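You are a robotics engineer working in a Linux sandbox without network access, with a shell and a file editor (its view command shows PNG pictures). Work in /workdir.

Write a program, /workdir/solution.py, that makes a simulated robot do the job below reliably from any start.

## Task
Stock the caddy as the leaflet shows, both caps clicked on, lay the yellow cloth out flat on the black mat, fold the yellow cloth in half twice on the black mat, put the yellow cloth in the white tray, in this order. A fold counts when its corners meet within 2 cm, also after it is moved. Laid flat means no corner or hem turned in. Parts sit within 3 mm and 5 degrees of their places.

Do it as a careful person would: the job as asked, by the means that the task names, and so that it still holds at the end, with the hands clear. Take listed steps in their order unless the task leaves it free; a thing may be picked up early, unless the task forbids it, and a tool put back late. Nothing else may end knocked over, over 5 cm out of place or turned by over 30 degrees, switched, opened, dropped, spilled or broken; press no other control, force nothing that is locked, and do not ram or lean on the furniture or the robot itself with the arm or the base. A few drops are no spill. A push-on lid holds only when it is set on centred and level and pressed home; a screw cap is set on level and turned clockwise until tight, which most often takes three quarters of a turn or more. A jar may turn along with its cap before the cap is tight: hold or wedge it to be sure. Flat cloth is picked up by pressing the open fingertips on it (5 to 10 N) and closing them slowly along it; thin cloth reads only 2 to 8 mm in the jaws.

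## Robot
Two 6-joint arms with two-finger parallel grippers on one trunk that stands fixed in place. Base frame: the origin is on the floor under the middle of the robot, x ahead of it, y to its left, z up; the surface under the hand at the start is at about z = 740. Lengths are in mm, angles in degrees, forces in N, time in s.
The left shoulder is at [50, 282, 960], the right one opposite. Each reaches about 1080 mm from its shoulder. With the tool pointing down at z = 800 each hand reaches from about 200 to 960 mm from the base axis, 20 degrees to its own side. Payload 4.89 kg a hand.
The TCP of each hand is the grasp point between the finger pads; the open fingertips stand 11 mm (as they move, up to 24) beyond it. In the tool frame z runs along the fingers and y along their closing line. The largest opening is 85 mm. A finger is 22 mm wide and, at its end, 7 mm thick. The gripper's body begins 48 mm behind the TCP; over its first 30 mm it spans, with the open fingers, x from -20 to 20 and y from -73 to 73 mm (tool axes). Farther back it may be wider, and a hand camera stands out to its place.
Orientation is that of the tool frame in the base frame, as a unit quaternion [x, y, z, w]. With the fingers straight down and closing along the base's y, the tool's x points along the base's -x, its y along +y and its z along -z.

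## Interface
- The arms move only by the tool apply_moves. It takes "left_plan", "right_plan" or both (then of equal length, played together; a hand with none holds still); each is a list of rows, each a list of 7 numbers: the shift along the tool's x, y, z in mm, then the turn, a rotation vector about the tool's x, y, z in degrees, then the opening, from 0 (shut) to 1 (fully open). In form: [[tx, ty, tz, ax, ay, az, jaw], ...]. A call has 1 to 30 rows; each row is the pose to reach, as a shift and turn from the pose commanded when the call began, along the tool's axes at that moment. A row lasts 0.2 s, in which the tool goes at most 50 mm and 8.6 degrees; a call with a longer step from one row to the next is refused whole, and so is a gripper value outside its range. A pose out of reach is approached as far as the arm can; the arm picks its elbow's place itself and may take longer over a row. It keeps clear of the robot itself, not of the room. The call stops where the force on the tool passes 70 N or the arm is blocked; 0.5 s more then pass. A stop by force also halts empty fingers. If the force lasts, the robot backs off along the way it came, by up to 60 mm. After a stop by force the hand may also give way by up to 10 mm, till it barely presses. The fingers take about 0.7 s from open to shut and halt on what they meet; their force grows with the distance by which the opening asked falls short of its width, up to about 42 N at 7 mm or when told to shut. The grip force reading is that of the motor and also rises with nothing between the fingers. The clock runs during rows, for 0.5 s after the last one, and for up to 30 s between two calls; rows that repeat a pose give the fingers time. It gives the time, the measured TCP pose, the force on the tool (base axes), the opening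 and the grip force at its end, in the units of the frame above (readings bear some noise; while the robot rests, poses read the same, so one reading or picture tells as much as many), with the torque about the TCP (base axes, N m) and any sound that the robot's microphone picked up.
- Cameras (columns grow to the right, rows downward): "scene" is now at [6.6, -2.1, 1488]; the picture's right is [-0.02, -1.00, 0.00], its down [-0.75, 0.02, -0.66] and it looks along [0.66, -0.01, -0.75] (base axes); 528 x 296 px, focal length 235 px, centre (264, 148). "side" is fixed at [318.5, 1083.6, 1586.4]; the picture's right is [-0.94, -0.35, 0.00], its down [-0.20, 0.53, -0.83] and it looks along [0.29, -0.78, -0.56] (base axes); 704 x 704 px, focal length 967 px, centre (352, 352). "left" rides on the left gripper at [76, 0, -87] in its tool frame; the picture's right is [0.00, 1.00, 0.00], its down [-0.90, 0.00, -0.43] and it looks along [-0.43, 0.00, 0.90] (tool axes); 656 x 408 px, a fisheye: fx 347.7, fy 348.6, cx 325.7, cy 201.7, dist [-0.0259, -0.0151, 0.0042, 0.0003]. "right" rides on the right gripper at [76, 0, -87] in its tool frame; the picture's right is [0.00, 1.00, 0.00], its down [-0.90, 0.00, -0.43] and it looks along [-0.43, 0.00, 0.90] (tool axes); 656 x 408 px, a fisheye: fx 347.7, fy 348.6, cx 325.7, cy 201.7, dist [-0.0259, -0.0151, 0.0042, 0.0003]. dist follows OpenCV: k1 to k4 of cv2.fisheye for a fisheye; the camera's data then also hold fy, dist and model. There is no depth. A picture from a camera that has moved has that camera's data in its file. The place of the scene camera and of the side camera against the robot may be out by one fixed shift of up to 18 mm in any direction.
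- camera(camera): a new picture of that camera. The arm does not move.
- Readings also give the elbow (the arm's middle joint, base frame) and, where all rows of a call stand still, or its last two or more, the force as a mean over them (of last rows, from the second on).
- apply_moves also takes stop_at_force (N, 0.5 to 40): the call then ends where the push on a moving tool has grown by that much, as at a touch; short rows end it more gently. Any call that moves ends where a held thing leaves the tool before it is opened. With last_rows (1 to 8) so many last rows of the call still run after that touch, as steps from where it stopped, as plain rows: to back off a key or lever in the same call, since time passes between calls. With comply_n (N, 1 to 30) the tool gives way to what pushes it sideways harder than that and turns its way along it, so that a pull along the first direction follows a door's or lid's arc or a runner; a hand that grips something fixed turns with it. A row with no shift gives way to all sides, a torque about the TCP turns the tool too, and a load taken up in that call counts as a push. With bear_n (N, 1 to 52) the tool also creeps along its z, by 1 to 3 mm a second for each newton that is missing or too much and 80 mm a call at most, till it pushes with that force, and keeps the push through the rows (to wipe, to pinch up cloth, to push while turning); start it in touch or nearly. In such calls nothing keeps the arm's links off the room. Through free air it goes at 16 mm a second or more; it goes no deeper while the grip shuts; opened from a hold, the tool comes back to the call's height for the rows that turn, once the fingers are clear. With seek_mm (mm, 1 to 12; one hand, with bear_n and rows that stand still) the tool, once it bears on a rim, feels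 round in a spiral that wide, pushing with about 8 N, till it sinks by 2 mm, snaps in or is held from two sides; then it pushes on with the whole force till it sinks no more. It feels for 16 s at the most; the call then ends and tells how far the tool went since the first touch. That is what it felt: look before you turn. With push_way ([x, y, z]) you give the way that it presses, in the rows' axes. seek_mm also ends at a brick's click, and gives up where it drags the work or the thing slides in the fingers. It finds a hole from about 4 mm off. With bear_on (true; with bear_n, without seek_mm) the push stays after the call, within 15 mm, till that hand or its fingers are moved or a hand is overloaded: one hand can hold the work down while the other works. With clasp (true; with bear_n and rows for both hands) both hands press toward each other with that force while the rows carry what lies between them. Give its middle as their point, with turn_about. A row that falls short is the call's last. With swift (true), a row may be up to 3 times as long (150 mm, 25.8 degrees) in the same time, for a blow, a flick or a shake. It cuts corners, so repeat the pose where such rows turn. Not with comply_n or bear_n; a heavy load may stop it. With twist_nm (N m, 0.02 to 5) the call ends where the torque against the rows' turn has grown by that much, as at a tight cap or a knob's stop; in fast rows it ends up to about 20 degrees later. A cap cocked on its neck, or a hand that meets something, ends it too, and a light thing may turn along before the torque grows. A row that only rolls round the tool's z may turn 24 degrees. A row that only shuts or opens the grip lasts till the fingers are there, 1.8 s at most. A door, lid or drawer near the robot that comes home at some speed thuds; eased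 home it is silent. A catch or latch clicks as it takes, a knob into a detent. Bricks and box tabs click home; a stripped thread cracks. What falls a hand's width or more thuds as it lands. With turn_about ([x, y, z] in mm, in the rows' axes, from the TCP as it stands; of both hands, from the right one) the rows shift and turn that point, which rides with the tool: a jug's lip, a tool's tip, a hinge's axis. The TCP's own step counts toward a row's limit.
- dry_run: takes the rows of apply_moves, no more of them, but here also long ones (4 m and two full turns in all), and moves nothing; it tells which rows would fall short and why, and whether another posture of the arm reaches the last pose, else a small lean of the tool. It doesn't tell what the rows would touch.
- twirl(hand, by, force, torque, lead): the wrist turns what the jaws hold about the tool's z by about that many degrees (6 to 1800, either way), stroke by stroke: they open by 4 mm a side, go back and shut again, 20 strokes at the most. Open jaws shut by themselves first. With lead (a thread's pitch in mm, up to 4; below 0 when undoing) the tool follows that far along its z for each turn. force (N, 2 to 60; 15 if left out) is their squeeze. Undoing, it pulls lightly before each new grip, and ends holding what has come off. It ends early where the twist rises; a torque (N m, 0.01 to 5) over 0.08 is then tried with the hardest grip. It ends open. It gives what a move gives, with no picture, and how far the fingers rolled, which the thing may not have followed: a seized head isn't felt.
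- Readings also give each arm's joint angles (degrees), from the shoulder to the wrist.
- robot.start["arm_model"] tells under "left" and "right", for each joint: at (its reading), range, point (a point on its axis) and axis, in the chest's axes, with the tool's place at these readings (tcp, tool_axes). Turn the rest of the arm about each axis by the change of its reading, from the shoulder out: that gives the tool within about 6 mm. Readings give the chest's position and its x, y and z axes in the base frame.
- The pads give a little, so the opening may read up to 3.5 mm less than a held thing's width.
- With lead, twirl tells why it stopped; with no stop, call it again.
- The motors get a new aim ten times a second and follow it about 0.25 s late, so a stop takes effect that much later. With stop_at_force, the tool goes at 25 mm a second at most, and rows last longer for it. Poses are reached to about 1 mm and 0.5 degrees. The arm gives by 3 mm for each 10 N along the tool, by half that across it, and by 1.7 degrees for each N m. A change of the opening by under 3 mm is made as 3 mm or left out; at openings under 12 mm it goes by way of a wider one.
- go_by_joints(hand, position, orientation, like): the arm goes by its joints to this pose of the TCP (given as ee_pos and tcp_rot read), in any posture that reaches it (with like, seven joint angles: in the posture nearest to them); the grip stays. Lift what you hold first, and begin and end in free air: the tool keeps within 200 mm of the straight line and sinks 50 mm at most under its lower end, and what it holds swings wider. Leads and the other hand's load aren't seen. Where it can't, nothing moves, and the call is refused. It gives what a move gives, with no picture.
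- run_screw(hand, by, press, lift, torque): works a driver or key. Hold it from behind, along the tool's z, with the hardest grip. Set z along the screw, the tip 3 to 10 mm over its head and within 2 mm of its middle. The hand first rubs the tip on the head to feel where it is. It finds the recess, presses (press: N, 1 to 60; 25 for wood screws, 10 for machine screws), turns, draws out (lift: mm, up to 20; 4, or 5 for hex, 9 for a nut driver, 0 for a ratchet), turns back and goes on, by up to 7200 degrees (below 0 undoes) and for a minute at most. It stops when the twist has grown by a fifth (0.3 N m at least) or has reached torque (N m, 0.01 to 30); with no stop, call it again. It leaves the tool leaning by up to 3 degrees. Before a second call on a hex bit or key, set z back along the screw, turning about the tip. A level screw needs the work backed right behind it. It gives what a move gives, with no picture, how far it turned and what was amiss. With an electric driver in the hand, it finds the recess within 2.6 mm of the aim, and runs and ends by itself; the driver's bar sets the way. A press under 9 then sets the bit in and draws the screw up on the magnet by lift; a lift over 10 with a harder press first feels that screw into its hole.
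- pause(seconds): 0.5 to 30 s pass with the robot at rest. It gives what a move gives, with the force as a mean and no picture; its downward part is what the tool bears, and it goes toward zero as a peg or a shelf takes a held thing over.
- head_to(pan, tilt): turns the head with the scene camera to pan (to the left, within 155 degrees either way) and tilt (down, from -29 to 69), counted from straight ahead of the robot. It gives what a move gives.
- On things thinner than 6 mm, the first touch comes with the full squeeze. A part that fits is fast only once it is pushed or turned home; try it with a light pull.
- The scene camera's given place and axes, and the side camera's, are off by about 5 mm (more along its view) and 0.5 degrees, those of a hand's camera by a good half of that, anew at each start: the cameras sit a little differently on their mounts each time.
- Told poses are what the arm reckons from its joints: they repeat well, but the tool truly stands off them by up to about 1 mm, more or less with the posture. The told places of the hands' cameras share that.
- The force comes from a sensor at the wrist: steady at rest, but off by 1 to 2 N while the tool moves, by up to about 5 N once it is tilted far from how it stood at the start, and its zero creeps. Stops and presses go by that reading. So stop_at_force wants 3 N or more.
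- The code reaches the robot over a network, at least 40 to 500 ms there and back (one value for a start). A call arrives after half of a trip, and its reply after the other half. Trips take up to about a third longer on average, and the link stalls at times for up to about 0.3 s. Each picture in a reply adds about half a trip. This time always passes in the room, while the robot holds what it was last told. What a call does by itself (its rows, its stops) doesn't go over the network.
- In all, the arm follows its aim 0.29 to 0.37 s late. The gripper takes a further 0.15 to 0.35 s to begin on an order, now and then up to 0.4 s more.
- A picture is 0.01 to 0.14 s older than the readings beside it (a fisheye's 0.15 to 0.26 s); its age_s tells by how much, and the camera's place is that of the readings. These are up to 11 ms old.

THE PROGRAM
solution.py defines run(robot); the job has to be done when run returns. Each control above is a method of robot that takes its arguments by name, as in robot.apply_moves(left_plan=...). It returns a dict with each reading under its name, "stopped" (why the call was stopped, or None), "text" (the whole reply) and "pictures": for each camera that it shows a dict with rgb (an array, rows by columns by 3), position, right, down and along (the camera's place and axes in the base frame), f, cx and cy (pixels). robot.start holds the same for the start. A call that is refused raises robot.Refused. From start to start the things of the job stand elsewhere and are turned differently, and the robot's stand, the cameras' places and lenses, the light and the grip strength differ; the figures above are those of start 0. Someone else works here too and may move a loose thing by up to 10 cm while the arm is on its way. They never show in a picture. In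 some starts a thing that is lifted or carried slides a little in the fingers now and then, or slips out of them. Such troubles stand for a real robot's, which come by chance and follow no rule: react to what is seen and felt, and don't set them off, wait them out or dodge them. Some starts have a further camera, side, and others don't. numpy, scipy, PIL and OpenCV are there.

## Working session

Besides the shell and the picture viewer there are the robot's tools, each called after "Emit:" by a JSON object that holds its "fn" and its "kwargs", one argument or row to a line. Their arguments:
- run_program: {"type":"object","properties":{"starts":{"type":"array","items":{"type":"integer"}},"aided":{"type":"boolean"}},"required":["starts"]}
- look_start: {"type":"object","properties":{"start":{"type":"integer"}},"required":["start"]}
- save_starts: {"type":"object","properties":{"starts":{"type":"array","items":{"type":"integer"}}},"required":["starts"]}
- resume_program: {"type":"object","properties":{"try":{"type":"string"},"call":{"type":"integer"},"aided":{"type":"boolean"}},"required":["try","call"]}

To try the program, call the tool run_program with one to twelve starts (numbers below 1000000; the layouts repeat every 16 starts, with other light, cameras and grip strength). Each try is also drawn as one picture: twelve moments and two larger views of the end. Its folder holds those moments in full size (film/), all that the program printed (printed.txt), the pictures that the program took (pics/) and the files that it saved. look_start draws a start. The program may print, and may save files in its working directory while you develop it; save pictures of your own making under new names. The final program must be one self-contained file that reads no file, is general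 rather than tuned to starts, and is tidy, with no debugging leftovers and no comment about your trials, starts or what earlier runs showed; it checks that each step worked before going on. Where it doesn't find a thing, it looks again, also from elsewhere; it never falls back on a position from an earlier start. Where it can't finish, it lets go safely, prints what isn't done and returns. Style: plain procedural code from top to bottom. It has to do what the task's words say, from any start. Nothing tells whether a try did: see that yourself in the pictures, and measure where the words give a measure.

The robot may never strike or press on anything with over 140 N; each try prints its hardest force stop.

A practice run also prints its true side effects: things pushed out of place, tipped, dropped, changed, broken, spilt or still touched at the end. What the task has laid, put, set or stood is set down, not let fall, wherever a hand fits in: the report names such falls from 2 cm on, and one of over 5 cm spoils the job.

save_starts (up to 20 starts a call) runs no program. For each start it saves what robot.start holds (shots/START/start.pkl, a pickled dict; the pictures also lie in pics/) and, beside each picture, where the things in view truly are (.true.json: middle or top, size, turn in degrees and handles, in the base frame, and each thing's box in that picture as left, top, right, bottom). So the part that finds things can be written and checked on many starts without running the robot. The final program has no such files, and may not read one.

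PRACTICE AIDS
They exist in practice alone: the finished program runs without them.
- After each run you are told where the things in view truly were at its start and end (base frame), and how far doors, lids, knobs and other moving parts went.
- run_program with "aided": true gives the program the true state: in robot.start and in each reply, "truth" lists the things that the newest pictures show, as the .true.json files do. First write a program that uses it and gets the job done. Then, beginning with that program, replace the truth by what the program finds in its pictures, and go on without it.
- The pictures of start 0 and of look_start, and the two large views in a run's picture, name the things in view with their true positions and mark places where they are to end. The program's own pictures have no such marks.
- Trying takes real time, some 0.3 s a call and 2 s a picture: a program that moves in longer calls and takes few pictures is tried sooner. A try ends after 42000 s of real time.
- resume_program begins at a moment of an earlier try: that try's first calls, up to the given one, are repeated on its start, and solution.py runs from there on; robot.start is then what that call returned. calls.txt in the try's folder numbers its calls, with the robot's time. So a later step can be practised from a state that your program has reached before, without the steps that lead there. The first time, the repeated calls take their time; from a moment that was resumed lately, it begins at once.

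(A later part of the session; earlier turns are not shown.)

Emit:
{"fn": "run_program", "kwargs": {
  "starts": [208,209,210,211,212,213,214,215,217,218,220,223],
  "aided": true
}}

```text
start 208: the program ran to its end; ended at 1344 s after 588 calls; force stops 0; side effects: none; picture: runs/077_start208/film.png
truly, at the start (base frame, mm): cleaning caddy middle [786.0, 333.0, 756.0], turned 168.0 degrees; screen spray middle [548.0, 345.0, 792.0], turned -125.0 degrees; dusting brush middle [615.0, 269.0, 787.0], turned -102.0 degrees; swab tube middle [493.0, 355.0, 773.0], turned 165.0 degrees; spray cap middle [620.0, 320.0, 754.0], turned 44.0 degrees; swab tube top middle [571.0, 399.0, 750.0], turned -161.0 degrees; yellow cloth middle [924.0, -416.0, 759.0], its own corners [[915.0, -433.0, 741.0], [1016.0, -378.0, 741.0], [949.0, -463.0, 773.0], [812.0, -466.0, 741.0]], 23% lying open; black mat top [683.0, -21.0, 742.0], turned -91.0 degrees; white tray top [604.0, -384.0, 744.0], turned -91.0 degrees; white tray middle [604.0, -384.0, 752.0], turned -91.0 degrees; battery packet middle [549.0, -563.0, 748.0], turned 2.0 degrees; bit packet middle [669.0, -566.0, 748.0], turned -5.0 degrees
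truly, at the end (base frame, mm): cleaning caddy middle [786.0, 333.0, 756.0], turned 168.0 degrees; screen spray middle [832.0, 323.0, 798.0], turned -126.0 degrees; dusting brush middle [784.0, 334.0, 793.0], turned -47.0 degrees; swab tube middle [741.0, 343.0, 779.0], turned 165.0 degrees; spray cap middle [832.0, 323.0, 840.0], turned 34.0 degrees; swab tube top middle [741.0, 343.0, 813.0], turned -159.0 degrees; yellow cloth middle [611.0, -377.0, 749.0], its own corners [[550.0, -458.0, 756.0], [540.0, -439.0, 756.0], [543.0, -449.0, 745.0], [543.0, -445.0, 751.0]], 26% lying open; black mat top [683.0, -21.0, 742.0], turned -91.0 degrees; white tray top [604.0, -384.0, 744.0], turned -91.0 degrees; battery packet middle [549.0, -563.0, 748.0], turned 2.0 degrees; white tray middle [604.0, -384.0, 752.0], turned -91.0 degrees; bit packet middle [669.0, -566.0, 748.0], turned -5.0 degrees; teal kit box right front ear middle [512.0, -745.0, 741.0], turned to -0.0 degrees (shut 90.0, open 0.0); teal kit box inner wall middle [641.0, -689.0, 741.0], turned to -0.0 degrees (shut 90.0, open 0.0); teal kit box wall top middle [640.0, -718.0, 741.0], turned to -0.0 degrees (shut 90.0, open 0.0); pick tin middle [764.0, -568.0, 748.0], turned -91.0 degrees
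truly, parts that move: teal kit box right front ear turns from 90 (shut) to 0 (open) degrees: -0 at the start, -0 to -0 on the way, -0 at the end; teal kit box inner wall turns from 90 (shut) to 0 (open) degrees: -0 at the start, -0 to -0 on the way, -0 at the end; teal kit box wall top turns from 90 (shut) to 0 (open) degrees: -0 at the start, -0 to -0 on the way, -0 at the end; teal kit box left front ear turns from 90 (shut) to 0 (open) degrees: -0 at the start, -0 to -0 on the way, -0 at the end; teal kit box front wall turns from 90 (shut) to 0 (open) degrees: -0 at the start, -0 to -0 on the way, -0 at the end
Done.

start 209: the program ran to its end; ended at 1654 s after 846 calls; force stops 0; side effects: polish cloth is still touched; picture: runs/077_start209/film.png
truly, at the start (base frame, mm): cleaning caddy middle [785.0, 301.0, 756.0], turned 97.0 degrees; screen spray middle [609.0, 378.0, 792.0], turned -163.0 degrees; dusting brush middle [498.0, 273.0, 787.0], turned -13.0 degrees; swab tube middle [697.0, 299.0, 773.0], turned -139.0 degrees; spray cap middle [516.0, 366.0, 754.0], turned -176.0 degrees; swab tube top middle [608.0, 277.0, 750.0], turned -98.0 degrees; yellow cloth middle [972.0, -387.0, 757.0], its own corners [[955.0, -403.0, 741.0], [1066.0, -358.0, 741.0], [1033.0, -310.0, 741.0], [826.0, -426.0, 741.0]], 32% lying open; black mat top [704.0, -37.0, 742.0], turned -88.0 degrees; white tray top [649.0, -404.0, 744.0], turned -88.0 degrees; white tray middle [649.0, -404.0, 752.0], turned -88.0 degrees; bit packet middle [726.0, -581.0, 748.0], turned -2.0 degrees; battery packet middle [606.0, -586.0, 748.0], turned 5.0 degrees; pick tin middle [821.0, -578.0, 748.0], turned -88.0 degrees
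truly, at the end (base frame, mm): cleaning caddy middle [785.0, 301.0, 756.0], turned 97.0 degrees; screen spray middle [792.0, 255.0, 797.0], turned -163.0 degrees; dusting brush middle [785.0, 303.0, 793.0], turned -17.0 degrees; swab tube middle [780.0, 347.0, 779.0], turned -138.0 degrees; spray cap middle [792.0, 255.0, 840.0], turned -176.0 degrees; swab tube top middle [780.0, 347.0, 813.0], turned -97.0 degrees; yellow cloth middle [683.0, -400.0, 757.0], its own corners [[691.0, -481.0, 762.0], [671.0, -450.0, 760.0], [668.0, -471.0, 762.0], [667.0, -466.0, 774.0]], 18% lying open; black mat top [704.0, -37.0, 742.0], turned -88.0 degrees; white tray top [649.0, -404.0, 744.0], turned -88.0 degrees; white tray middle [649.0, -404.0, 752.0], turned -88.0 degrees; bit packet middle [726.0, -581.0, 748.0], turned -2.0 degrees; battery packet middle [606.0, -586.0, 748.0], turned 5.0 degrees; pick tin middle [821.0, -578.0, 748.0], turned -88.0 degrees; teal kit box inner wall middle [706.0, -706.0, 741.0], turned to -0.0 degrees (shut 90.0, open 0.0); teal kit box wall top middle [707.0, -735.0, 741.0], turned to -0.0 degrees (shut 90.0, open 0.0); teal kit box front wall middle [708.0, -764.0, 741.0], turned to -0.0 degrees (shut 90.0, open 0.0)
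truly, parts that move: teal kit box right front ear turns from 90 (shut) to 0 (open) degrees: -0 at the start, -0 to -0 on the way, -0 at the end; teal kit box inner wall turns from 90 (shut) to 0 (open) degrees: -0 at the start, -0 to -0 on the way, -0 at the end; teal kit box wall top turns from 90 (shut) to 0 (open) degrees: -0 at the start, -0 to -0 on the way, -0 at the end; teal kit box left front ear turns from 90 (shut) to 0 (open) degrees: -0 at the start, -0 to -0 on the way, -0 at the end; teal kit box front wall turns from 90 (shut) to 0 (open) degrees: -0 at the start, -0 to -0 on the way, -0 at the end
Not done: time

start 210: the program ran to its end; ended at 835 s after 397 calls; force stops 0; side effects: none; picture: runs/077_start210/film.png
truly, at the start (base frame, mm): cleaning caddy middle [677.0, 258.0, 758.0], turned 86.0 degrees; screen spray middle [513.0, 321.0, 792.0], turned 173.0 degrees; dusting brush middle [488.0, 430.0, 787.0], turned -172.0 degrees; swab tube middle [534.0, 393.0, 773.0], turned 75.0 degrees; spray cap middle [438.0, 427.0, 754.0], turned 144.0 degrees; swab tube top middle [859.0, 337.0, 750.0], turned -33.0 degrees; yellow cloth middle [823.0, -295.0, 760.0], its own corners [[805.0, -305.0, 741.0], [910.0, -273.0, 742.0], [814.0, -351.0, 761.0], [718.0, -346.0, 741.0]], 20% lying open; black mat top [618.0, -2.0, 742.0], turned -94.0 degrees; white tray top [523.0, -361.0, 744.0], turned -94.0 degrees; white tray middle [523.0, -361.0, 752.0], turned -94.0 degrees; bit packet middle [581.0, -545.0, 748.0], turned -8.0 degrees; battery packet middle [461.0, -537.0, 748.0], turned -1.0 degrees; pick tin middle [676.0, -552.0, 748.0], turned -94.0 degrees
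truly, at the end (base frame, mm): cleaning caddy middle [677.0, 258.0, 758.0], turned 86.0 degrees; screen spray middle [674.0, 212.0, 800.0], turned 173.0 degrees; dusting brush middle [678.0, 261.0, 794.0], turned 117.0 degrees; swab tube middle [680.0, 305.0, 780.0], turned 75.0 degrees; spray cap middle [674.0, 213.0, 843.0], turned 144.0 degrees; swab tube top middle [680.0, 306.0, 813.0], turned -32.0 degrees; yellow cloth middle [527.0, -362.0, 748.0], its own corners [[454.0, -426.0, 758.0], [477.0, -411.0, 745.0], [454.0, -423.0, 761.0], [456.0, -427.0, 760.0]], 27% lying open; black mat top [618.0, -2.0, 742.0], turned -94.0 degrees; white tray top [523.0, -361.0, 744.0], turned -94.0 degrees; battery packet middle [461.0, -537.0, 748.0], turned -1.0 degrees; white tray middle [523.0, -361.0, 752.0], turned -94.0 degrees; bit packet middle [581.0, -545.0, 748.0], turned -8.0 degrees; teal kit box inner wall middle [547.0, -667.0, 741.0], turned to -0.0 degrees (shut 90.0, open 0.0); pick tin middle [676.0, -552.0, 748.0], turned -94.0 degrees; teal kit box right front ear middle [416.0, -717.0, 741.0], turned to -0.0 degrees (shut 90.0, open 0.0); teal kit box wall top middle [545.0, -696.0, 741.0], turned to -0.0 degrees (shut 90.0, open 0.0)
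truly, parts that move: teal kit box inner wall turns from 90 (shut) to 0 (open) degrees: -0 at the start, -0 to -0 on the way, -0 at the end; teal kit box right front ear turns from 90 (shut) to 0 (open) degrees: -0 at the start, -0 to -0 on the way, -0 at the end; teal kit box wall top turns from 90 (shut) to 0 (open) degrees: -0 at the start, -0 to -0 on the way, -0 at the end; teal kit box left front ear turns from 90 (shut) to 0 (open) degrees: -0 at the start, -0 to -0 on the way, -0 at the end; teal kit box front wall turns from 90 (shut) to 0 (open) degrees: -0 at the start, -0 to -0 on the way, -0 at the end
Done.

start 211: the program ran to its end; ended at 1101 s after 564 calls; force stops 0; side effects: none; picture: runs/077_start211/film.png
truly, at the start (base frame, mm): cleaning caddy middle [652.0, 300.0, 757.0], turned -166.0 degrees; screen spray middle [610.0, 388.0, 792.0], turned 44.0 degrees; dusting brush middle [839.0, 375.0, 787.0], turned -45.0 degrees; swab tube middle [518.0, 348.0, 773.0], turned -36.0 degrees; spray cap middle [454.0, 295.0, 754.0], turned -43.0 degrees; swab tube top middle [647.0, 449.0, 750.0], turned 175.0 degrees; yellow cloth middle [899.0, -352.0, 759.0], its own corners [[884.0, -367.0, 741.0], [1001.0, -331.0, 742.0], [897.0, -388.0, 775.0], [792.0, -400.0, 741.0]], 21% lying open; black mat top [683.0, 35.0, 742.0], turned -83.0 degrees; white tray top [658.0, -336.0, 744.0], turned -83.0 degrees; white tray middle [658.0, -336.0, 752.0], turned -83.0 degrees; battery packet middle [630.0, -520.0, 748.0], turned 10.0 degrees; bit packet middle [749.0, -506.0, 748.0], turned 3.0 degrees; pick tin middle [843.0, -494.0, 748.0], turned -83.0 degrees
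truly, at the end (base frame, mm): cleaning caddy middle [652.0, 300.0, 757.0], turned -166.0 degrees; screen spray middle [698.0, 313.0, 799.0], turned 44.0 degrees; dusting brush middle [651.0, 301.0, 794.0], turned -45.0 degrees; swab tube middle [607.0, 290.0, 781.0], turned -36.0 degrees; spray cap middle [698.0, 315.0, 841.0], turned -34.0 degrees; swab tube top middle [607.0, 291.0, 814.0], turned 174.0 degrees; yellow cloth middle [665.0, -337.0, 749.0], its own corners [[607.0, -410.0, 772.0], [622.0, -389.0, 745.0], [601.0, -407.0, 761.0], [610.0, -415.0, 769.0]], 26% lying open; black mat top [683.0, 35.0, 742.0], turned -83.0 degrees; white tray top [658.0, -336.0, 744.0], turned -83.0 degrees; battery packet middle [630.0, -520.0, 748.0], turned 10.0 degrees; white tray middle [658.0, -336.0, 752.0], turned -83.0 degrees; bit packet middle [749.0, -506.0, 748.0], turned 3.0 degrees; teal kit box right front ear middle [620.0, -705.0, 741.0], turned to -0.0 degrees (shut 90.0, open 0.0); teal kit box inner wall middle [739.0, -632.0, 741.0], turned to -0.0 degrees (shut 90.0, open 0.0)
truly, parts that move: teal kit box right front ear turns from 90 (shut) to 0 (open) degrees: -0 at the start, -0 to -0 on the way, -0 at the end; teal kit box inner wall turns from 90 (shut) to 0 (open) degrees: -0 at the start, -0 to -0 on the way, -0 at the end; teal kit box wall top turns from 90 (shut) to 0 (open) degrees: -0 at the start, -0 to -0 on the way, -0 at the end; teal kit box front wall turns from 90 (shut) to 0 (open) degrees: -0 at the start, -0 to -0 on the way, -0 at the end; teal kit box left front ear turns from 90 (shut) to 0 (open) degrees: -0 at the start, -0 to -0 on the way, -0 at the end
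Done.

start 212: the program ran to its end; ended at 1444 s after 708 calls; force stops 0; side effects: none; picture: runs/077_start212/film.png
truly, at the start (base frame, mm): cleaning caddy middle [605.0, 376.0, 756.0], turned -113.0 degrees; screen spray middle [434.0, 412.0, 792.0], turned 98.0 degrees; dusting brush middle [440.0, 339.0, 787.0], turned 55.0 degrees; swab tube middle [496.0, 359.0, 773.0], turned -36.0 degrees; spray cap middle [350.0, 437.0, 754.0], turned -151.0 degrees; swab tube top middle [504.0, 408.0, 750.0], turned -60.0 degrees; yellow cloth middle [838.0, -318.0, 760.0], its own corners [[835.0, -335.0, 741.0], [942.0, -280.0, 742.0], [858.0, -372.0, 768.0], [723.0, -353.0, 741.0]], 22% lying open; black mat top [584.0, 41.0, 742.0], turned -86.0 degrees; white tray top [540.0, -329.0, 744.0], turned -86.0 degrees; white tray middle [540.0, -329.0, 752.0], turned -86.0 degrees; leaflet middle [937.0, 81.0, 873.0], turned -85.0 degrees; battery packet middle [503.0, -512.0, 748.0], turned 7.0 degrees; bit packet middle [622.0, -503.0, 748.0], turned 0.0 degrees
truly, at the end (base frame, mm): cleaning caddy middle [605.0, 376.0, 756.0], turned -113.0 degrees; screen spray middle [624.0, 419.0, 797.0], turned 97.0 degrees; dusting brush middle [604.0, 373.0, 793.0], turned 70.0 degrees; swab tube middle [587.0, 332.0, 779.0], turned -37.0 degrees; spray cap middle [624.0, 419.0, 840.0], turned -152.0 degrees; swab tube top middle [587.0, 332.0, 813.0], turned -66.0 degrees; yellow cloth middle [548.0, -326.0, 749.0], its own corners [[491.0, -402.0, 766.0], [487.0, -399.0, 747.0], [484.0, -402.0, 750.0], [496.0, -391.0, 749.0]], 26% lying open; black mat top [584.0, 41.0, 742.0], turned -86.0 degrees; white tray top [540.0, -329.0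, 744.0], turned -86.0 degrees; battery packet middle [503.0, -512.0, 748.0], turned 7.0 degrees; white tray middle [540.0, -329.0, 752.0], turned -86.0 degrees; bit packet middle [622.0, -503.0, 748.0], turned 0.0 degrees; teal kit box inner wall middle [606.0, -628.0, 741.0], turned to -0.0 degrees (shut 90.0, open 0.0); teal kit box right front ear middle [483.0, -696.0, 741.0], turned to -0.0 degrees (shut 90.0, open 0.0); teal kit box wall top middle [608.0, -657.0, 741.0], turned to -0.0 degrees (shut 90.0, open 0.0); pick tin middle [717.0, -496.0, 748.0], turned -86.0 degrees
truly, parts that move: teal kit box inner wall turns from 90 (shut) to 0 (open) degrees: -0 at the start, -0 to -0 on the way, -0 at the end; teal kit box right front ear turns from 90 (shut) to 0 (open) degrees: -0 at the start, -0 to -0 on the way, -0 at the end; teal kit box wall top turns from 90 (shut) to 0 (open) degrees: -0 at the start, -0 to -0 on the way, -0 at the end; teal kit box left front ear turns from 90 (shut) to 0 (open) degrees: -0 at the start, -0 to -0 on the way, -0 at the end; teal kit box front wall turns from 90 (shut) to 0 (open) degrees: -0 at the start, -0 to -0 on the way, -0 at the end
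Done.

start 213: the program ran to its end; ended at 723 s after 344 calls; force stops 0; side effects: none; picture: runs/077_start213/film.png
truly, at the start (base frame, mm): cleaning caddy middle [638.0, 447.0, 756.0], turned -91.0 degrees; screen spray middle [776.0, 437.0, 792.0], turned -93.0 degrees; dusting brush middle [450.0, 435.0, 787.0], turned 81.0 degrees; swab tube middle [708.0, 440.0, 773.0], turned 35.0 degrees; spray cap middle [514.0, 379.0, 754.0], turned -151.0 degrees; swab tube top middle [737.0, 530.0, 750.0], turned 170.0 degrees; yellow cloth middle [933.0, -240.0, 761.0], its own corners [[910.0, -261.0, 741.0], [1008.0, -211.0, 742.0], [933.0, -291.0, 778.0], [852.0, -307.0, 741.0]], 20% lying open; black mat top [654.0, 117.0, 742.0], turned -87.0 degrees; white tray top [606.0, -252.0, 744.0], turned -87.0 degrees; white tray middle [606.0, -252.0, 752.0], turned -87.0 degrees; battery packet middle [567.0, -434.0, 748.0], turned 6.0 degrees; bit packet middle [687.0, -427.0, 748.0], turned -1.0 degrees; pick tin middle [782.0, -421.0, 748.0], turned -87.0 degrees
truly, at the end (base frame, mm): cleaning caddy middle [638.0, 447.0, 756.0], turned -91.0 degrees; screen spray middle [639.0, 493.0, 797.0], turned -133.0 degrees; dusting brush middle [638.0, 444.0, 793.0], turned 81.0 degrees; swab tube middle [637.0, 400.0, 779.0], turned -34.0 degrees; spray cap middle [639.0, 493.0, 840.0], turned -152.0 degrees; swab tube top middle [637.0, 400.0, 813.0], turned 95.0 degrees; yellow cloth middle [612.0, -253.0, 748.0], its own corners [[546.0, -331.0, 750.0], [544.0, -322.0, 753.0], [543.0, -323.0, 745.0], [546.0, -324.0, 746.0]], 26% lying open; black mat top [654.0, 117.0, 742.0], turned -87.0 degrees; white tray top [606.0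, -252.0, 744.0], turned -87.0 degrees; battery packet middle [567.0, -434.0, 748.0], turned 6.0 degrees; teal kit box right front ear middle [546.0, -618.0, 741.0], turned to -0.0 degrees (shut 90.0, open 0.0); bit packet middle [687.0, -427.0, 748.0], turned -1.0 degrees; white tray middle [606.0, -252.0, 752.0], turned -87.0 degrees; teal kit box inner wall middle [670.0, -552.0, 741.0], turned to -0.0 degrees (shut 90.0, open 0.0); teal kit box wall top middle [671.0, -581.0, 741.0], turned to -0.0 degrees (shut 90.0, open 0.0); teal kit box front wall middle [673.0, -610.0, 741.0], turned to -0.0 degrees (shut 90.0, open 0.0)
truly, parts that move: teal kit box right front ear turns from 90 (shut) to 0 (open) degrees: -0 at the start, -0 to -0 on the way, -0 at the end; teal kit box inner wall turns from 90 (shut) to 0 (open) degrees: -0 at the start, -0 to -0 on the way, -0 at the end; teal kit box wall top turns from 90 (shut) to 0 (open) degrees: -0 at the start, -0 to -0 on the way, -0 at the end; teal kit box front wall turns from 90 (shut) to 0 (open) degrees: -0 at the start, -0 to -0 on the way, -0 at the end; teal kit box left front ear turns from 90 (shut) to 0 (open) degrees: -0 at the start, -0 to -0 on the way, -0 at the end
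Done.

start 214: the program ran to its end; ended at 1803 s after 807 calls; force stops 0; side effects: polish cloth is still touched; picture: runs/077_start214/film.png
truly, at the start (base frame, mm): cleaning caddy middle [575.0, 273.0, 758.0], turned 92.0 degrees; screen spray middle [444.0, 349.0, 792.0], turned -5.0 degrees; dusting brush middle [384.0, 336.0, 787.0], turned -24.0 degrees; swab tube middle [483.0, 403.0, 773.0], turned 154.0 degrees; spray cap middle [559.0, 406.0, 754.0], turned 136.0 degrees; swab tube top middle [789.0, 355.0, 750.0], turned 104.0 degrees; yellow cloth middle [755.0, -411.0, 769.0], its own corners [[744.0, -405.0, 741.0], [828.0, -366.0, 744.0], [693.0, -391.0, 748.0], [647.0, -396.0, 742.0]], 20% lying open; black mat top [558.0, -3.0, 742.0], turned -97.0 degrees; white tray top [445.0, -357.0, 744.0], turned -97.0 degrees; white tray middle [445.0, -357.0, 752.0], turned -97.0 degrees; pick tin middle [587.0, -555.0, 748.0], turned -97.0 degrees; bit packet middle [493.0, -544.0, 748.0], turned -11.0 degrees; battery packet middle [374.0, -529.0, 748.0], turned -4.0 degrees
truly, at the end (base frame, mm): cleaning caddy middle [575.0, 273.0, 758.0], turned 92.0 degrees; screen spray middle [577.0, 226.0, 800.0], turned 46.0 degrees; dusting brush middle [575.0, 275.0, 794.0], turned -24.0 degrees; swab tube middle [573.0, 319.0, 780.0], turned 154.0 degrees; spray cap middle [578.0, 227.0, 842.0], turned 136.0 degrees; swab tube top middle [573.0, 320.0, 813.0], turned 105.0 degrees; yellow cloth middle [351.0, -170.0, 767.0], its own corners [[337.0, -70.0, 743.0], [483.0, -142.0, 758.0], [309.0, -156.0, 762.0], [271.0, -140.0, 745.0]], 26% lying open; black mat top [558.0, -3.0, 742.0], turned -97.0 degrees;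 white tray top [445.0, -357.0, 744.0], turned -97.0 degrees; white tray middle [445.0, -357.0, 752.0], turned -97.0 degrees; leaflet middle [912.0, -9.0, 873.0], turned -99.0 degrees; battery packet middle [374.0, -529.0, 748.0], turned -4.0 degrees; bit packet middle [493.0, -544.0, 748.0], turned -11.0 degrees
truly, parts that move: teal kit box inner wall turns from 90 (shut) to 0 (open) degrees: -0 at the start, -0 to -0 on the way, -0 at the end; teal kit box wall top turns from 90 (shut) to 0 (open) degrees: -0 at the start, -0 to -0 on the way, -0 at the end; teal kit box front wall turns from 90 (shut) to 0 (open) degrees: -0 at the start, -0 to -0 on the way, -0 at the end; teal kit box left front ear turns from 90 (shut) to 0 (open) degrees: -0 at the start, -0 to -0 on the way, -0 at the end
Not done: time

start 215: the program ran to its end; ended at 873 s after 387 calls; force stops 0; side effects: none; picture: runs/077_start215/film.png
truly, at the start (base frame, mm): cleaning caddy middle [762.0, 356.0, 756.0], turned -176.0 degrees; screen spray middle [602.0, 297.0, 792.0], turned -162.0 degrees; dusting brush middle [596.0, 376.0, 787.0], turned -50.0 degrees; swab tube middle [529.0, 302.0, 773.0], turned -17.0 degrees; spray cap middle [476.0, 247.0, 754.0], turned -140.0 degrees; swab tube top middle [539.0, 361.0, 750.0], turned 76.0 degrees; yellow cloth middle [883.0, -337.0, 763.0], its own corners [[873.0, -345.0, 741.0], [982.0, -318.0, 742.0], [879.0, -392.0, 774.0], [778.0, -367.0, 741.0]], 23% lying open; black mat top [697.0, -37.0, 742.0], turned -90.0 degrees; white tray top [626.0, -402.0, 744.0], turned -90.0 degrees; white tray middle [626.0, -402.0, 752.0], turned -90.0 degrees; battery packet middle [576.0, -582.0, 748.0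], turned 3.0 degrees; bit packet middle [696.0, -582.0, 748.0], turned -4.0 degrees
truly, at the end (base frame, mm): cleaning caddy middle [762.0, 356.0, 756.0], turned -176.0 degrees; screen spray middle [809.0, 359.0, 797.0], turned -122.0 degrees; dusting brush middle [760.0, 356.0, 793.0], turned -51.0 degrees; swab tube middle [716.0, 352.0, 779.0], turned -18.0 degrees; spray cap middle [809.0, 359.0, 840.0], turned -135.0 degrees; swab tube top middle [716.0, 352.0, 813.0], turned 77.0 degrees; yellow cloth middle [636.0, -396.0, 748.0], its own corners [[566.0, -459.0, 762.0], [576.0, -477.0, 749.0], [566.0, -468.0, 747.0], [568.0, -468.0, 745.0]], 27% lying open; black mat top [697.0, -37.0, 742.0], turned -90.0 degrees; white tray top [626.0, -402.0, 744.0], turned -90.0 degrees; white tray middle [626.0, -402.0, 752.0], turned -90.0 degrees; battery packet middle [576.0, -582.0, 748.0], turned 3.0 degrees; bit packet middle [696.0, -582.0, 748.0], turned -4.0 degrees; teal kit box right front ear middle [542.0, -764.0, 741.0], turned to -0.0 degrees (shut 90.0, open 0.0); teal kit box inner wall middle [670.0, -706.0, 741.0], turned to -0.0 degrees (shut 90.0, open 0.0)
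truly, parts that move: teal kit box right front ear turns from 90 (shut) to 0 (open) degrees: -0 at the start, -0 to -0 on the way, -0 at the end; teal kit box inner wall turns from 90 (shut) to 0 (open) degrees: -0 at the start, -0 to -0 on the way, -0 at the end; teal kit box wall top turns from 90 (shut) to 0 (open) degrees: -0 at the start, -0 to -0 on the way, -0 at the end; teal kit box front wall turns from 90 (shut) to 0 (open) degrees: -0 at the start, -0 to -0 on the way, -0 at the end
Done.

start 217: the program ran to its end; ended at 661 s after 361 calls; force stops 0; side effects: none; picture: runs/077_start217/film.png
truly, at the start (base frame, mm): cleaning caddy middle [606.0, 279.0, 756.0], turned -42.0 degrees; screen spray middle [373.0, 344.0, 792.0], turned 1.0 degrees; dusting brush middle [487.0, 252.0, 787.0], turned 44.0 degrees; swab tube middle [698.0, 179.0, 773.0], turned 6.0 degrees; spray cap middle [400.0, 204.0, 754.0], turned -92.0 degrees; swab tube top middle [405.0, 256.0, 750.0], turned -113.0 degrees; yellow cloth middle [755.0, -367.0, 760.0], its own corners [[737.0, -380.0, 741.0], [836.0, -323.0, 742.0], [739.0, -434.0, 755.0], [671.0, -440.0, 743.0]], 19% lying open; black mat top [556.0, -87.0, 742.0], turned -88.0 degrees; white tray top [498.0, -454.0, 744.0], turned -88.0 degrees; white tray middle [498.0, -454.0, 752.0], turned -88.0 degrees; pick tin middle [668.0, -628.0, 748.0], turned -88.0 degrees; bit packet middle [573.0, -631.0, 748.0], turned -2.0 degrees; battery packet middle [453.0, -635.0, 748.0], turned 5.0 degrees; leaflet middle [917.0, -17.0, 873.0], turned -88.0 degrees
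truly, at the end (base frame, mm): cleaning caddy middle [606.0, 279.0, 756.0], turned -42.0 degrees; screen spray middle [572.0, 309.0, 797.0], turned 1.0 degrees; dusting brush middle [608.0, 277.0, 793.0], turned 44.0 degrees; swab tube middle [641.0, 246.0, 779.0], turned 5.0 degrees; spray cap middle [572.0, 309.0, 840.0], turned -61.0 degrees; swab tube top middle [641.0, 246.0, 813.0], turned -109.0 degrees; yellow cloth middle [504.0, -454.0, 749.0], its own corners [[441.0, -522.0, 761.0], [440.0, -527.0, 749.0], [436.0, -530.0, 747.0], [429.0, -520.0, 748.0]], 27% lying open; black mat top [556.0, -87.0, 742.0], turned -88.0 degrees; white tray top [498.0, -454.0, 744.0], turned -88.0 degrees; white tray middle [498.0, -454.0, 752.0], turned -88.0 degrees; battery packet middle [453.0, -635.0, 748.0], turned 5.0 degrees; bit packet middle [573.0, -631.0, 748.0], turned -2.0 degrees; pick tin middle [668.0, -628.0, 748.0], turned -88.0 degrees; teal kit box inner wall middle [552.0, -756.0, 741.0], turned to -0.0 degrees (shut 90.0, open 0.0); teal kit box wall top middle [553.0, -785.0, 741.0], turned to -0.0 degrees (shut 90.0, open 0.0)
truly, parts that move: teal kit box inner wall turns from 90 (shut) to 0 (open) degrees: -0 at the start, -0 to -0 on the way, -0 at the end; teal kit box wall top turns from 90 (shut) to 0 (open) degrees: -0 at the start, -0 to -0 on the way, -0 at the end; teal kit box left front ear turns from 90 (shut) to 0 (open) degrees: -0 at the start, -0 to -0 on the way, -0 at the end; teal kit box front wall turns from 90 (shut) to 0 (open) degrees: -0 at the start, -0 to -0 on the way, -0 at the end; teal kit box right front ear turns from 90 (shut) to 0 (open) degrees: -0 at the start, -0 to -0 on the way, -0 at the end
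Done.

start 218: the program ran to its end; ended at 1762 s after 870 calls; force stops 0; side effects: polish cloth is still touched; picture: runs/077_start218/film.png
truly, at the start (base frame, mm): cleaning caddy middle [627.0, 406.0, 756.0], turned -164.0 degrees; screen spray middle [761.0, 353.0, 792.0], turned 1.0 degrees; dusting brush middle [484.0, 330.0, 787.0], turned -70.0 degrees; swab tube middle [700.0, 296.0, 773.0], turned 176.0 degrees; spray cap middle [567.0, 301.0, 754.0], turned 152.0 degrees; swab tube top middle [476.0, 413.0, 750.0], turned 157.0 degrees; yellow cloth middle [932.0, -305.0, 765.0], its own corners [[919.0, -321.0, 742.0], [1030.0, -302.0, 742.0], [907.0, -366.0, 741.0], [839.0, -339.0, 741.0]], 19% lying open; black mat top [652.0, 14.0, 742.0], turned -88.0 degrees; white tray top [597.0, -354.0, 744.0], turned -88.0 degrees; white tray middle [597.0, -354.0, 752.0], turned -88.0 degrees; battery packet middle [555.0, -536.0, 748.0], turned 5.0 degrees; bit packet middle [675.0, -531.0, 748.0], turned -2.0 degrees; pick tin middle [770.0, -527.0, 748.0], turned -88.0 degrees
truly, at the end (base frame, mm): cleaning caddy middle [627.0, 406.0, 756.0], turned -164.0 degrees; screen spray middle [672.0, 418.0, 797.0], turned 1.0 degrees; dusting brush middle [625.0, 405.0, 793.0], turned -70.0 degrees; swab tube middle [583.0, 393.0, 779.0], turned 175.0 degrees; spray cap middle [672.0, 418.0, 840.0], turned 151.0 degrees; swab tube top middle [583.0, 393.0, 813.0], turned 153.0 degrees; yellow cloth middle [509.0, -140.0, 758.0], its own corners [[641.0, -186.0, 750.0], [633.0, -93.0, 775.0], [439.0, -183.0, 743.0], [434.0, -156.0, 769.0]], 37% lying open; black mat top [652.0, 14.0, 742.0], turned -88.0 degrees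; white tray top [591.0, -375.0, 744.0], turned -83.0 degrees; white tray middle [591.0, -375.0, 752.0], turned -83.0 degrees; battery packet middle [555.0, -536.0, 748.0], turned 5.0 degrees; leaflet middle [1001.0, 31.0, 873.0], turned -86.0 degrees; bit packet middle [675.0, -531.0, 748.0], turned -2.0 degrees
truly, parts that move: teal kit box right front ear turns from 90 (shut) to 0 (open) degrees: -0 at the start, -0 to -0 on the way, -0 at the end; teal kit box inner wall turns from 90 (shut) to 0 (open) degrees: -0 at the start, -0 to -0 on the way, -0 at the end; teal kit box wall top turns from 90 (shut) to 0 (open) degrees: -0 at the start, -0 to -0 on the way, -0 at the end; teal kit box left front ear turns from 90 (shut) to 0 (open) degrees: -0 at the start, -0 to -0 on the way, -0 at the end
Not done: time

start 220: the program ran to its end; ended at 861 s after 405 calls; force stops 0; side effects: none; picture: runs/077_start220/film.png
truly, at the start (base frame, mm): cleaning caddy middle [772.0, 423.0, 756.0], turned -150.0 degrees; screen spray middle [655.0, 368.0, 792.0], turned -106.0 degrees; dusting brush middle [443.0, 408.0, 787.0], turned 29.0 degrees; swab tube middle [428.0, 331.0, 773.0], turned -173.0 degrees; spray cap middle [544.0, 409.0, 754.0], turned -91.0 degrees; swab tube top middle [552.0, 459.0, 750.0], turned 160.0 degrees; yellow cloth middle [827.0, -258.0, 762.0], its own corners [[810.0, -275.0, 741.0], [918.0, -250.0, 742.0], [744.0, -300.0, 756.0], [725.0, -297.0, 741.0]], 17% lying open; black mat top [621.0, 53.0, 742.0], turned -87.0 degrees; white tray top [568.0, -315.0, 744.0], turned -87.0 degrees; white tray middle [568.0, -315.0, 752.0], turned -87.0 degrees; battery packet middle [527.0, -497.0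, 748.0], turned 6.0 degrees; bit packet middle [647.0, -491.0, 748.0], turned -1.0 degrees
truly, at the end (base frame, mm): cleaning caddy middle [772.0, 423.0, 756.0], turned -150.0 degrees; screen spray middle [813.0, 446.0, 797.0], turned -106.0 degrees; dusting brush middle [770.0, 421.0, 793.0], turned 29.0 degrees; swab tube middle [732.0, 399.0, 779.0], turned -177.0 degrees; spray cap middle [813.0, 446.0, 840.0], turned -120.0 degrees; swab tube top middle [732.0, 399.0, 813.0], turned 160.0 degrees; yellow cloth middle [570.0, -308.0, 750.0], its own corners [[510.0, -372.0, 754.0], [513.0, -379.0, 772.0], [506.0, -391.0, 756.0], [509.0, -376.0, 756.0]], 26% lying open; black mat top [621.0, 53.0, 742.0], turned -87.0 degrees; white tray top [568.0, -315.0, 744.0], turned -87.0 degrees; battery packet middle [527.0, -497.0, 748.0], turned 6.0 degrees; white tray middle [568.0, -315.0, 752.0], turned -87.0 degrees; bit packet middle [647.0, -491.0, 748.0], turned -1.0 degrees; teal kit box right front ear middle [503.0, -680.0, 741.0], turned to -0.0 degrees (shut 90.0, open 0.0); teal kit box inner wall middle [628.0, -616.0, 741.0], turned to -0.0 degrees (shut 90.0, open 0.0); teal kit box wall top middle [629.0, -645.0, 741.0], turned to -0.0 degrees (shut 90.0, open 0.0); teal kit box front wall middle [630.0, -674.0, 741.0], turned to -0.0 degrees (shut 90.0, open 0.0)
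truly, parts that move: teal kit box right front ear turns from 90 (shut) to 0 (open) degrees: -0 at the start, -0 to -0 on the way, -0 at the end; teal kit box inner wall turns from 90 (shut) to 0 (open) degrees: -0 at the start, -0 to -0 on the way, -0 at the end; teal kit box wall top turns from 90 (shut) to 0 (open) degrees: -0 at the start, -0 to -0 on the way, -0 at the end; teal kit box front wall turns from 90 (shut) to 0 (open) degrees: -0 at the start, -0 to -0 on the way, -0 at the end; teal kit box left front ear turns from 90 (shut) to 0 (open) degrees: -0 at the start, -0 to -0 on the way, -0 at the end
Done.

start 223: the program ran to its end; ended at 1376 s after 636 calls; force stops 0; side effects: none; picture: runs/077_start223/film.png
truly, at the start (base frame, mm): cleaning caddy middle [550.0, 444.0, 756.0], turned -81.0 degrees; screen spray middle [352.0, 342.0, 792.0], turned -21.0 degrees; dusting brush middle [625.0, 437.0, 787.0], turned -32.0 degrees; swab tube middle [418.0, 347.0, 773.0], turned 76.0 degrees; spray cap middle [478.0, 422.0, 754.0], turned 66.0 degrees; swab tube top middle [388.0, 451.0, 750.0], turned -26.0 degrees; yellow cloth middle [877.0, -245.0, 762.0], its own corners [[864.0, -262.0, 742.0], [975.0, -243.0, 742.0], [850.0, -294.0, 756.0], [776.0, -287.0, 741.0]], 19% lying open; black mat top [599.0, 79.0, 742.0], turned -84.0 degrees; white tray top [567.0, -291.0, 744.0], turned -84.0 degrees; white tray middle [567.0, -291.0, 752.0], turned -84.0 degrees; battery packet middle [535.0, -475.0, 748.0], turned 9.0 degrees; bit packet middle [655.0, -463.0, 748.0], turned 2.0 degrees
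truly, at the end (base frame, mm): cleaning caddy middle [550.0, 444.0, 756.0], turned -81.0 degrees; screen spray middle [543.0, 490.0, 797.0], turned 126.0 degrees; dusting brush middle [550.0, 442.0, 793.0], turned -97.0 degrees; swab tube middle [557.0, 397.0, 779.0], turned 73.0 degrees; spray cap middle [543.0, 490.0, 840.0], turned 142.0 degrees; swab tube top middle [557.0, 397.0, 813.0], turned -26.0 degrees; yellow cloth middle [571.0, -286.0, 749.0], its own corners [[511.0, -362.0, 745.0], [508.0, -358.0, 763.0], [526.0, -377.0, 751.0], [510.0, -358.0, 753.0]], 27% lying open; black mat top [599.0, 79.0, 742.0], turned -84.0 degrees; white tray top [567.0, -291.0, 744.0], turned -84.0 degrees; battery packet middle [535.0, -475.0, 748.0], turned 9.0 degrees; white tray middle [567.0, -291.0, 752.0], turned -84.0 degrees; bit packet middle [655.0, -463.0, 748.0], turned 2.0 degrees; teal kit box right front ear middle [521.0, -660.0, 741.0], turned to -0.0 degrees (shut 90.0, open 0.0); teal kit box inner wall middle [642.0, -589.0, 741.0], turned to -0.0 degrees (shut 90.0, open 0.0); teal kit box wall top middle [645.0, -617.0, 741.0], turned to -0.0 degrees (shut 90.0, open 0.0); teal kit box front wall middle [648.0, -647.0, 741.0], turned to -0.0 degrees (shut 90.0, open 0.0)
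truly, parts that move: teal kit box right front ear turns from 90 (shut) to 0 (open) degrees: -0 at the start, -0 to -0 on the way, -0 at the end; teal kit box inner wall turns from 90 (shut) to 0 (open) degrees: -0 at the start, -0 to -0 on the way, -0 at the end; teal kit box wall top turns from 90 (shut) to 0 (open) degrees: -0 at the start, -0 to -0 on the way, -0 at the end; teal kit box front wall turns from 90 (shut) to 0 (open) degrees: -0 at the start, -0 to -0 on the way, -0 at the end; teal kit box left front ear turns from 90 (shut) to 0 (open) degrees: -0 at the start, -0 to -0 on the way, -0 at the end
Done.
```

```bash
cd /workdir; python3 summ.py 077
```

```text
208  | open r2 l2 s331 r3 s241 >77@222 | hem l3r3 >98@242 | hem l3r3 >97@262 | hem l3r3 >99@282 | hem l3r3 >99@302 | hem l3r3 >99@322 | open r2 l3 s253 r6 s256 >80@372 | hem l3r3 >96@392 | hem l3r3 >97@412 | hem l3r3 >95@432 | hem l3r3 >99@452 | hem l3r3 >96@472 | fold1 >99@485g286 l2r2 >50@509g10 | fold2 >50@521g295 l3r3 >27@546g17 | tray >27@560g21 l5r5 >26@587g21
209  | open r2 l2 s338 r2 s275 >92@205 | hem l3r2 >98@225 | fold1 >100@237g291 l2r2 >50@261g11 | fold2 >52@277g293 l2r2 >27@301g13 | tray >27@319g17 l5r4 SHORT:carry@338 >16@347g18 | open r0 r5 >18@377 | open r4 l3 s166 >23@418 | open r4 >27@441 | open r3 l2 s341 r2 s257 >74@496 | hem l2r2 >90@516 | hem l2r2 >94@536 | hem l2r2 >98@556 | hem l2r3 >98@576 | hem l2r2 >96@596 | open r2 l3 s256 r2 s256 >40@651 | open r3 l4 s224 r2 s262 >65@702 | hem l3r2 >94@722 | fold1 >95@734g274 l2r2 >50@758g22 | fold2 >50@770g299 l2r2 >26@795g36 | tray >26@814g35 l4r4 SHORT:carry@833 >18@842g38 | open
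210  | open r4 l2 s314 r3 s262 >94@210 | hem l3r3 >77@230 | hem l3r3 >94@250 | hem l3r3 >98@270 | fold1 >98@286g284 l2r2 >49@310g6 | fold2 >52@327g293 l2r2 >26@351g10 | tray >26@369g23 l5r4 >27@396g30
211  | open r4 l3 s279 r2 s260 >89@201 | hem l3r3 >96@226 | hem l2r3 >88@250 | hem l3r2 >97@270 | hem l3r3 >100@290 | hem l3r3 >97@310 | open r0 r2 l3 s300 r3 s224 >84@374 | hem l3r2 >97@394 | hem l8r3 >98@414 | hem l3r3 >97@434 | fold1 >98@450g292 l2r2 >50@474g9 | fold2 >52@492g298 l2r2 >26@516g19 | tray >26@536g32 l4r5 >26@563g37
212  | open r3 l2 s307 r2 s266 >96@205 | hem l3r3 >98@225 | hem l3r11 >99@245 | hem l3r3 >99@265 | hem l3r10 >100@285 | hem l3r3 >100@305 | open r2 l3 s264 r3 s244 >79@356 | hem l3r3 >98@376 | hem l3r2 >99@396 | hem l3r3 >100@416 | hem l3r2 >98@436 | hem l3r3 >99@456 | open r2 l2 s269 r3 s214 >82@506 | hem l2r2 >100@526 | hem l3r3 >99@546 | hem l3r2 >97@566 | fold1 >98@582g285 l2r2 >50@606g24 | fold2 >50@622g292 l3r4 >27@646g26 | tray >26@664g21 >26@680g24 l5r6 >26@707g21
213  | open r4 l3 s256 r2 s226 >75@201 | hem l2r3 >97@221 | fold1 >98@233g292 l2r2 >49@257g19 | fold2 >50@274g298 l2r2 >27@298g11 | tray >26@316g13 l4r4 >26@343g10
214  | open r4 l3 s317 r2 s270 >91@208 | hem l2r3 >99@228 | hem l3r3 >100@248 | hem l3r2 >100@268 | hem l3r3 >100@289 | hem l2r2 >100@309 | open r0 r3 l0 l2 s260 >47@365 | hem l0r4 l4 >50@394 | open r1 >20@409 | open r7 >16@436 | open r6 >17@463 | open r4 l3 s257 r2 s266 >69@514 | hem l3r3 >96@534 | hem l3r3 >97@554 | hem l3r3 >95@575 | hem l3r4 >98@596 | hem l3r3 >96@616 | open r0 r6 l2 s358 r3 s258 >94@676 | hem l2r3 >96@696 | hem l2r2 >98@716 | hem l2r3 >97@737 | hem l2r3 >97@758 | hem l2r2 >98@779 | open r1 LEFT@788 >24@794 | open r6
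215  | open r3 l3 s254 r2 s217 >49@204 | hem l3r2 >98@224 | hem l3r3 >99@244 | fold1 >100@260g294 l2r2 >50@284g7 | fold2 >52@301g296 l2r3 >27@325g19 | tray >27@343g23 >27@359g25 l4r4 >27@386g24
217  | open r4 l2 s241 r3 s237 >70@226 | hem l3r7 >97@246 | fold1 >99@258g281 l2r2 >51@282g18 | fold2 >50@295g291 l2r3 >26@319g13 | tray >26@333g17 l4r4 >27@360g18
218  | open r4 l2 LEFT@201 s295 r0 r3 s399 >30@236 | open r4 >26@258 | open r4 l2 s319 r2 s394 >45@309 | hem l4r4 >48@329 | open r3 l3 s362 r3 s248 >96@379 | hem l3r3 >97@399 | hem l3r2 >97@419 | hem l3r3 >98@439 | hem l3r3 >98@459 | hem l3r3 >98@479 | open r2 l2 s297 r3 s269 >92@530 | hem l3r3 >97@550 | hem l3r3 >98@570 | hem l3r3 >99@590 | hem l3r3 >98@610 | hem l3r3 >98@630 | open r2 l2 s287 r3 s259 >75@680 | hem l2r2 >94@700 | hem l8r2 >88@720 | hem l2r3 >92@740 | hem l2r2 >97@760 | hem l2r3 >95@780 | open r0 r3 l2 LEFT@811 s399 >21@820 | open r5 >24@849 | open r3 l3
220  | open r6 l2 s293 r3 s224 >85@202 | hem l3r3 >98@222 | hem l3r3 >98@242 | hem l3r3 >99@262 | fold1 >100@278g293 l2r2 >51@302g7 | fold2 >51@318g294 l2r2 >27@343g29 | tray >27@361g31 >27@377g36 l4r11 >26@404g21
223  | open r4 l4 s251 >27@367 | open r6 >21@390 | open r4 l2 s229 r3 s213 >79@441 | hem l3r2 >80@461 | hem l2r3 >97@481 | hem l3r3 >97@501 | fold1 >99@513g288 l2r2 >52@537g10 | fold2 >51@553g294 l2r2 >26@578g26 | tray >27@592g29 >28@608g29 l5r4 >27@635g29
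```

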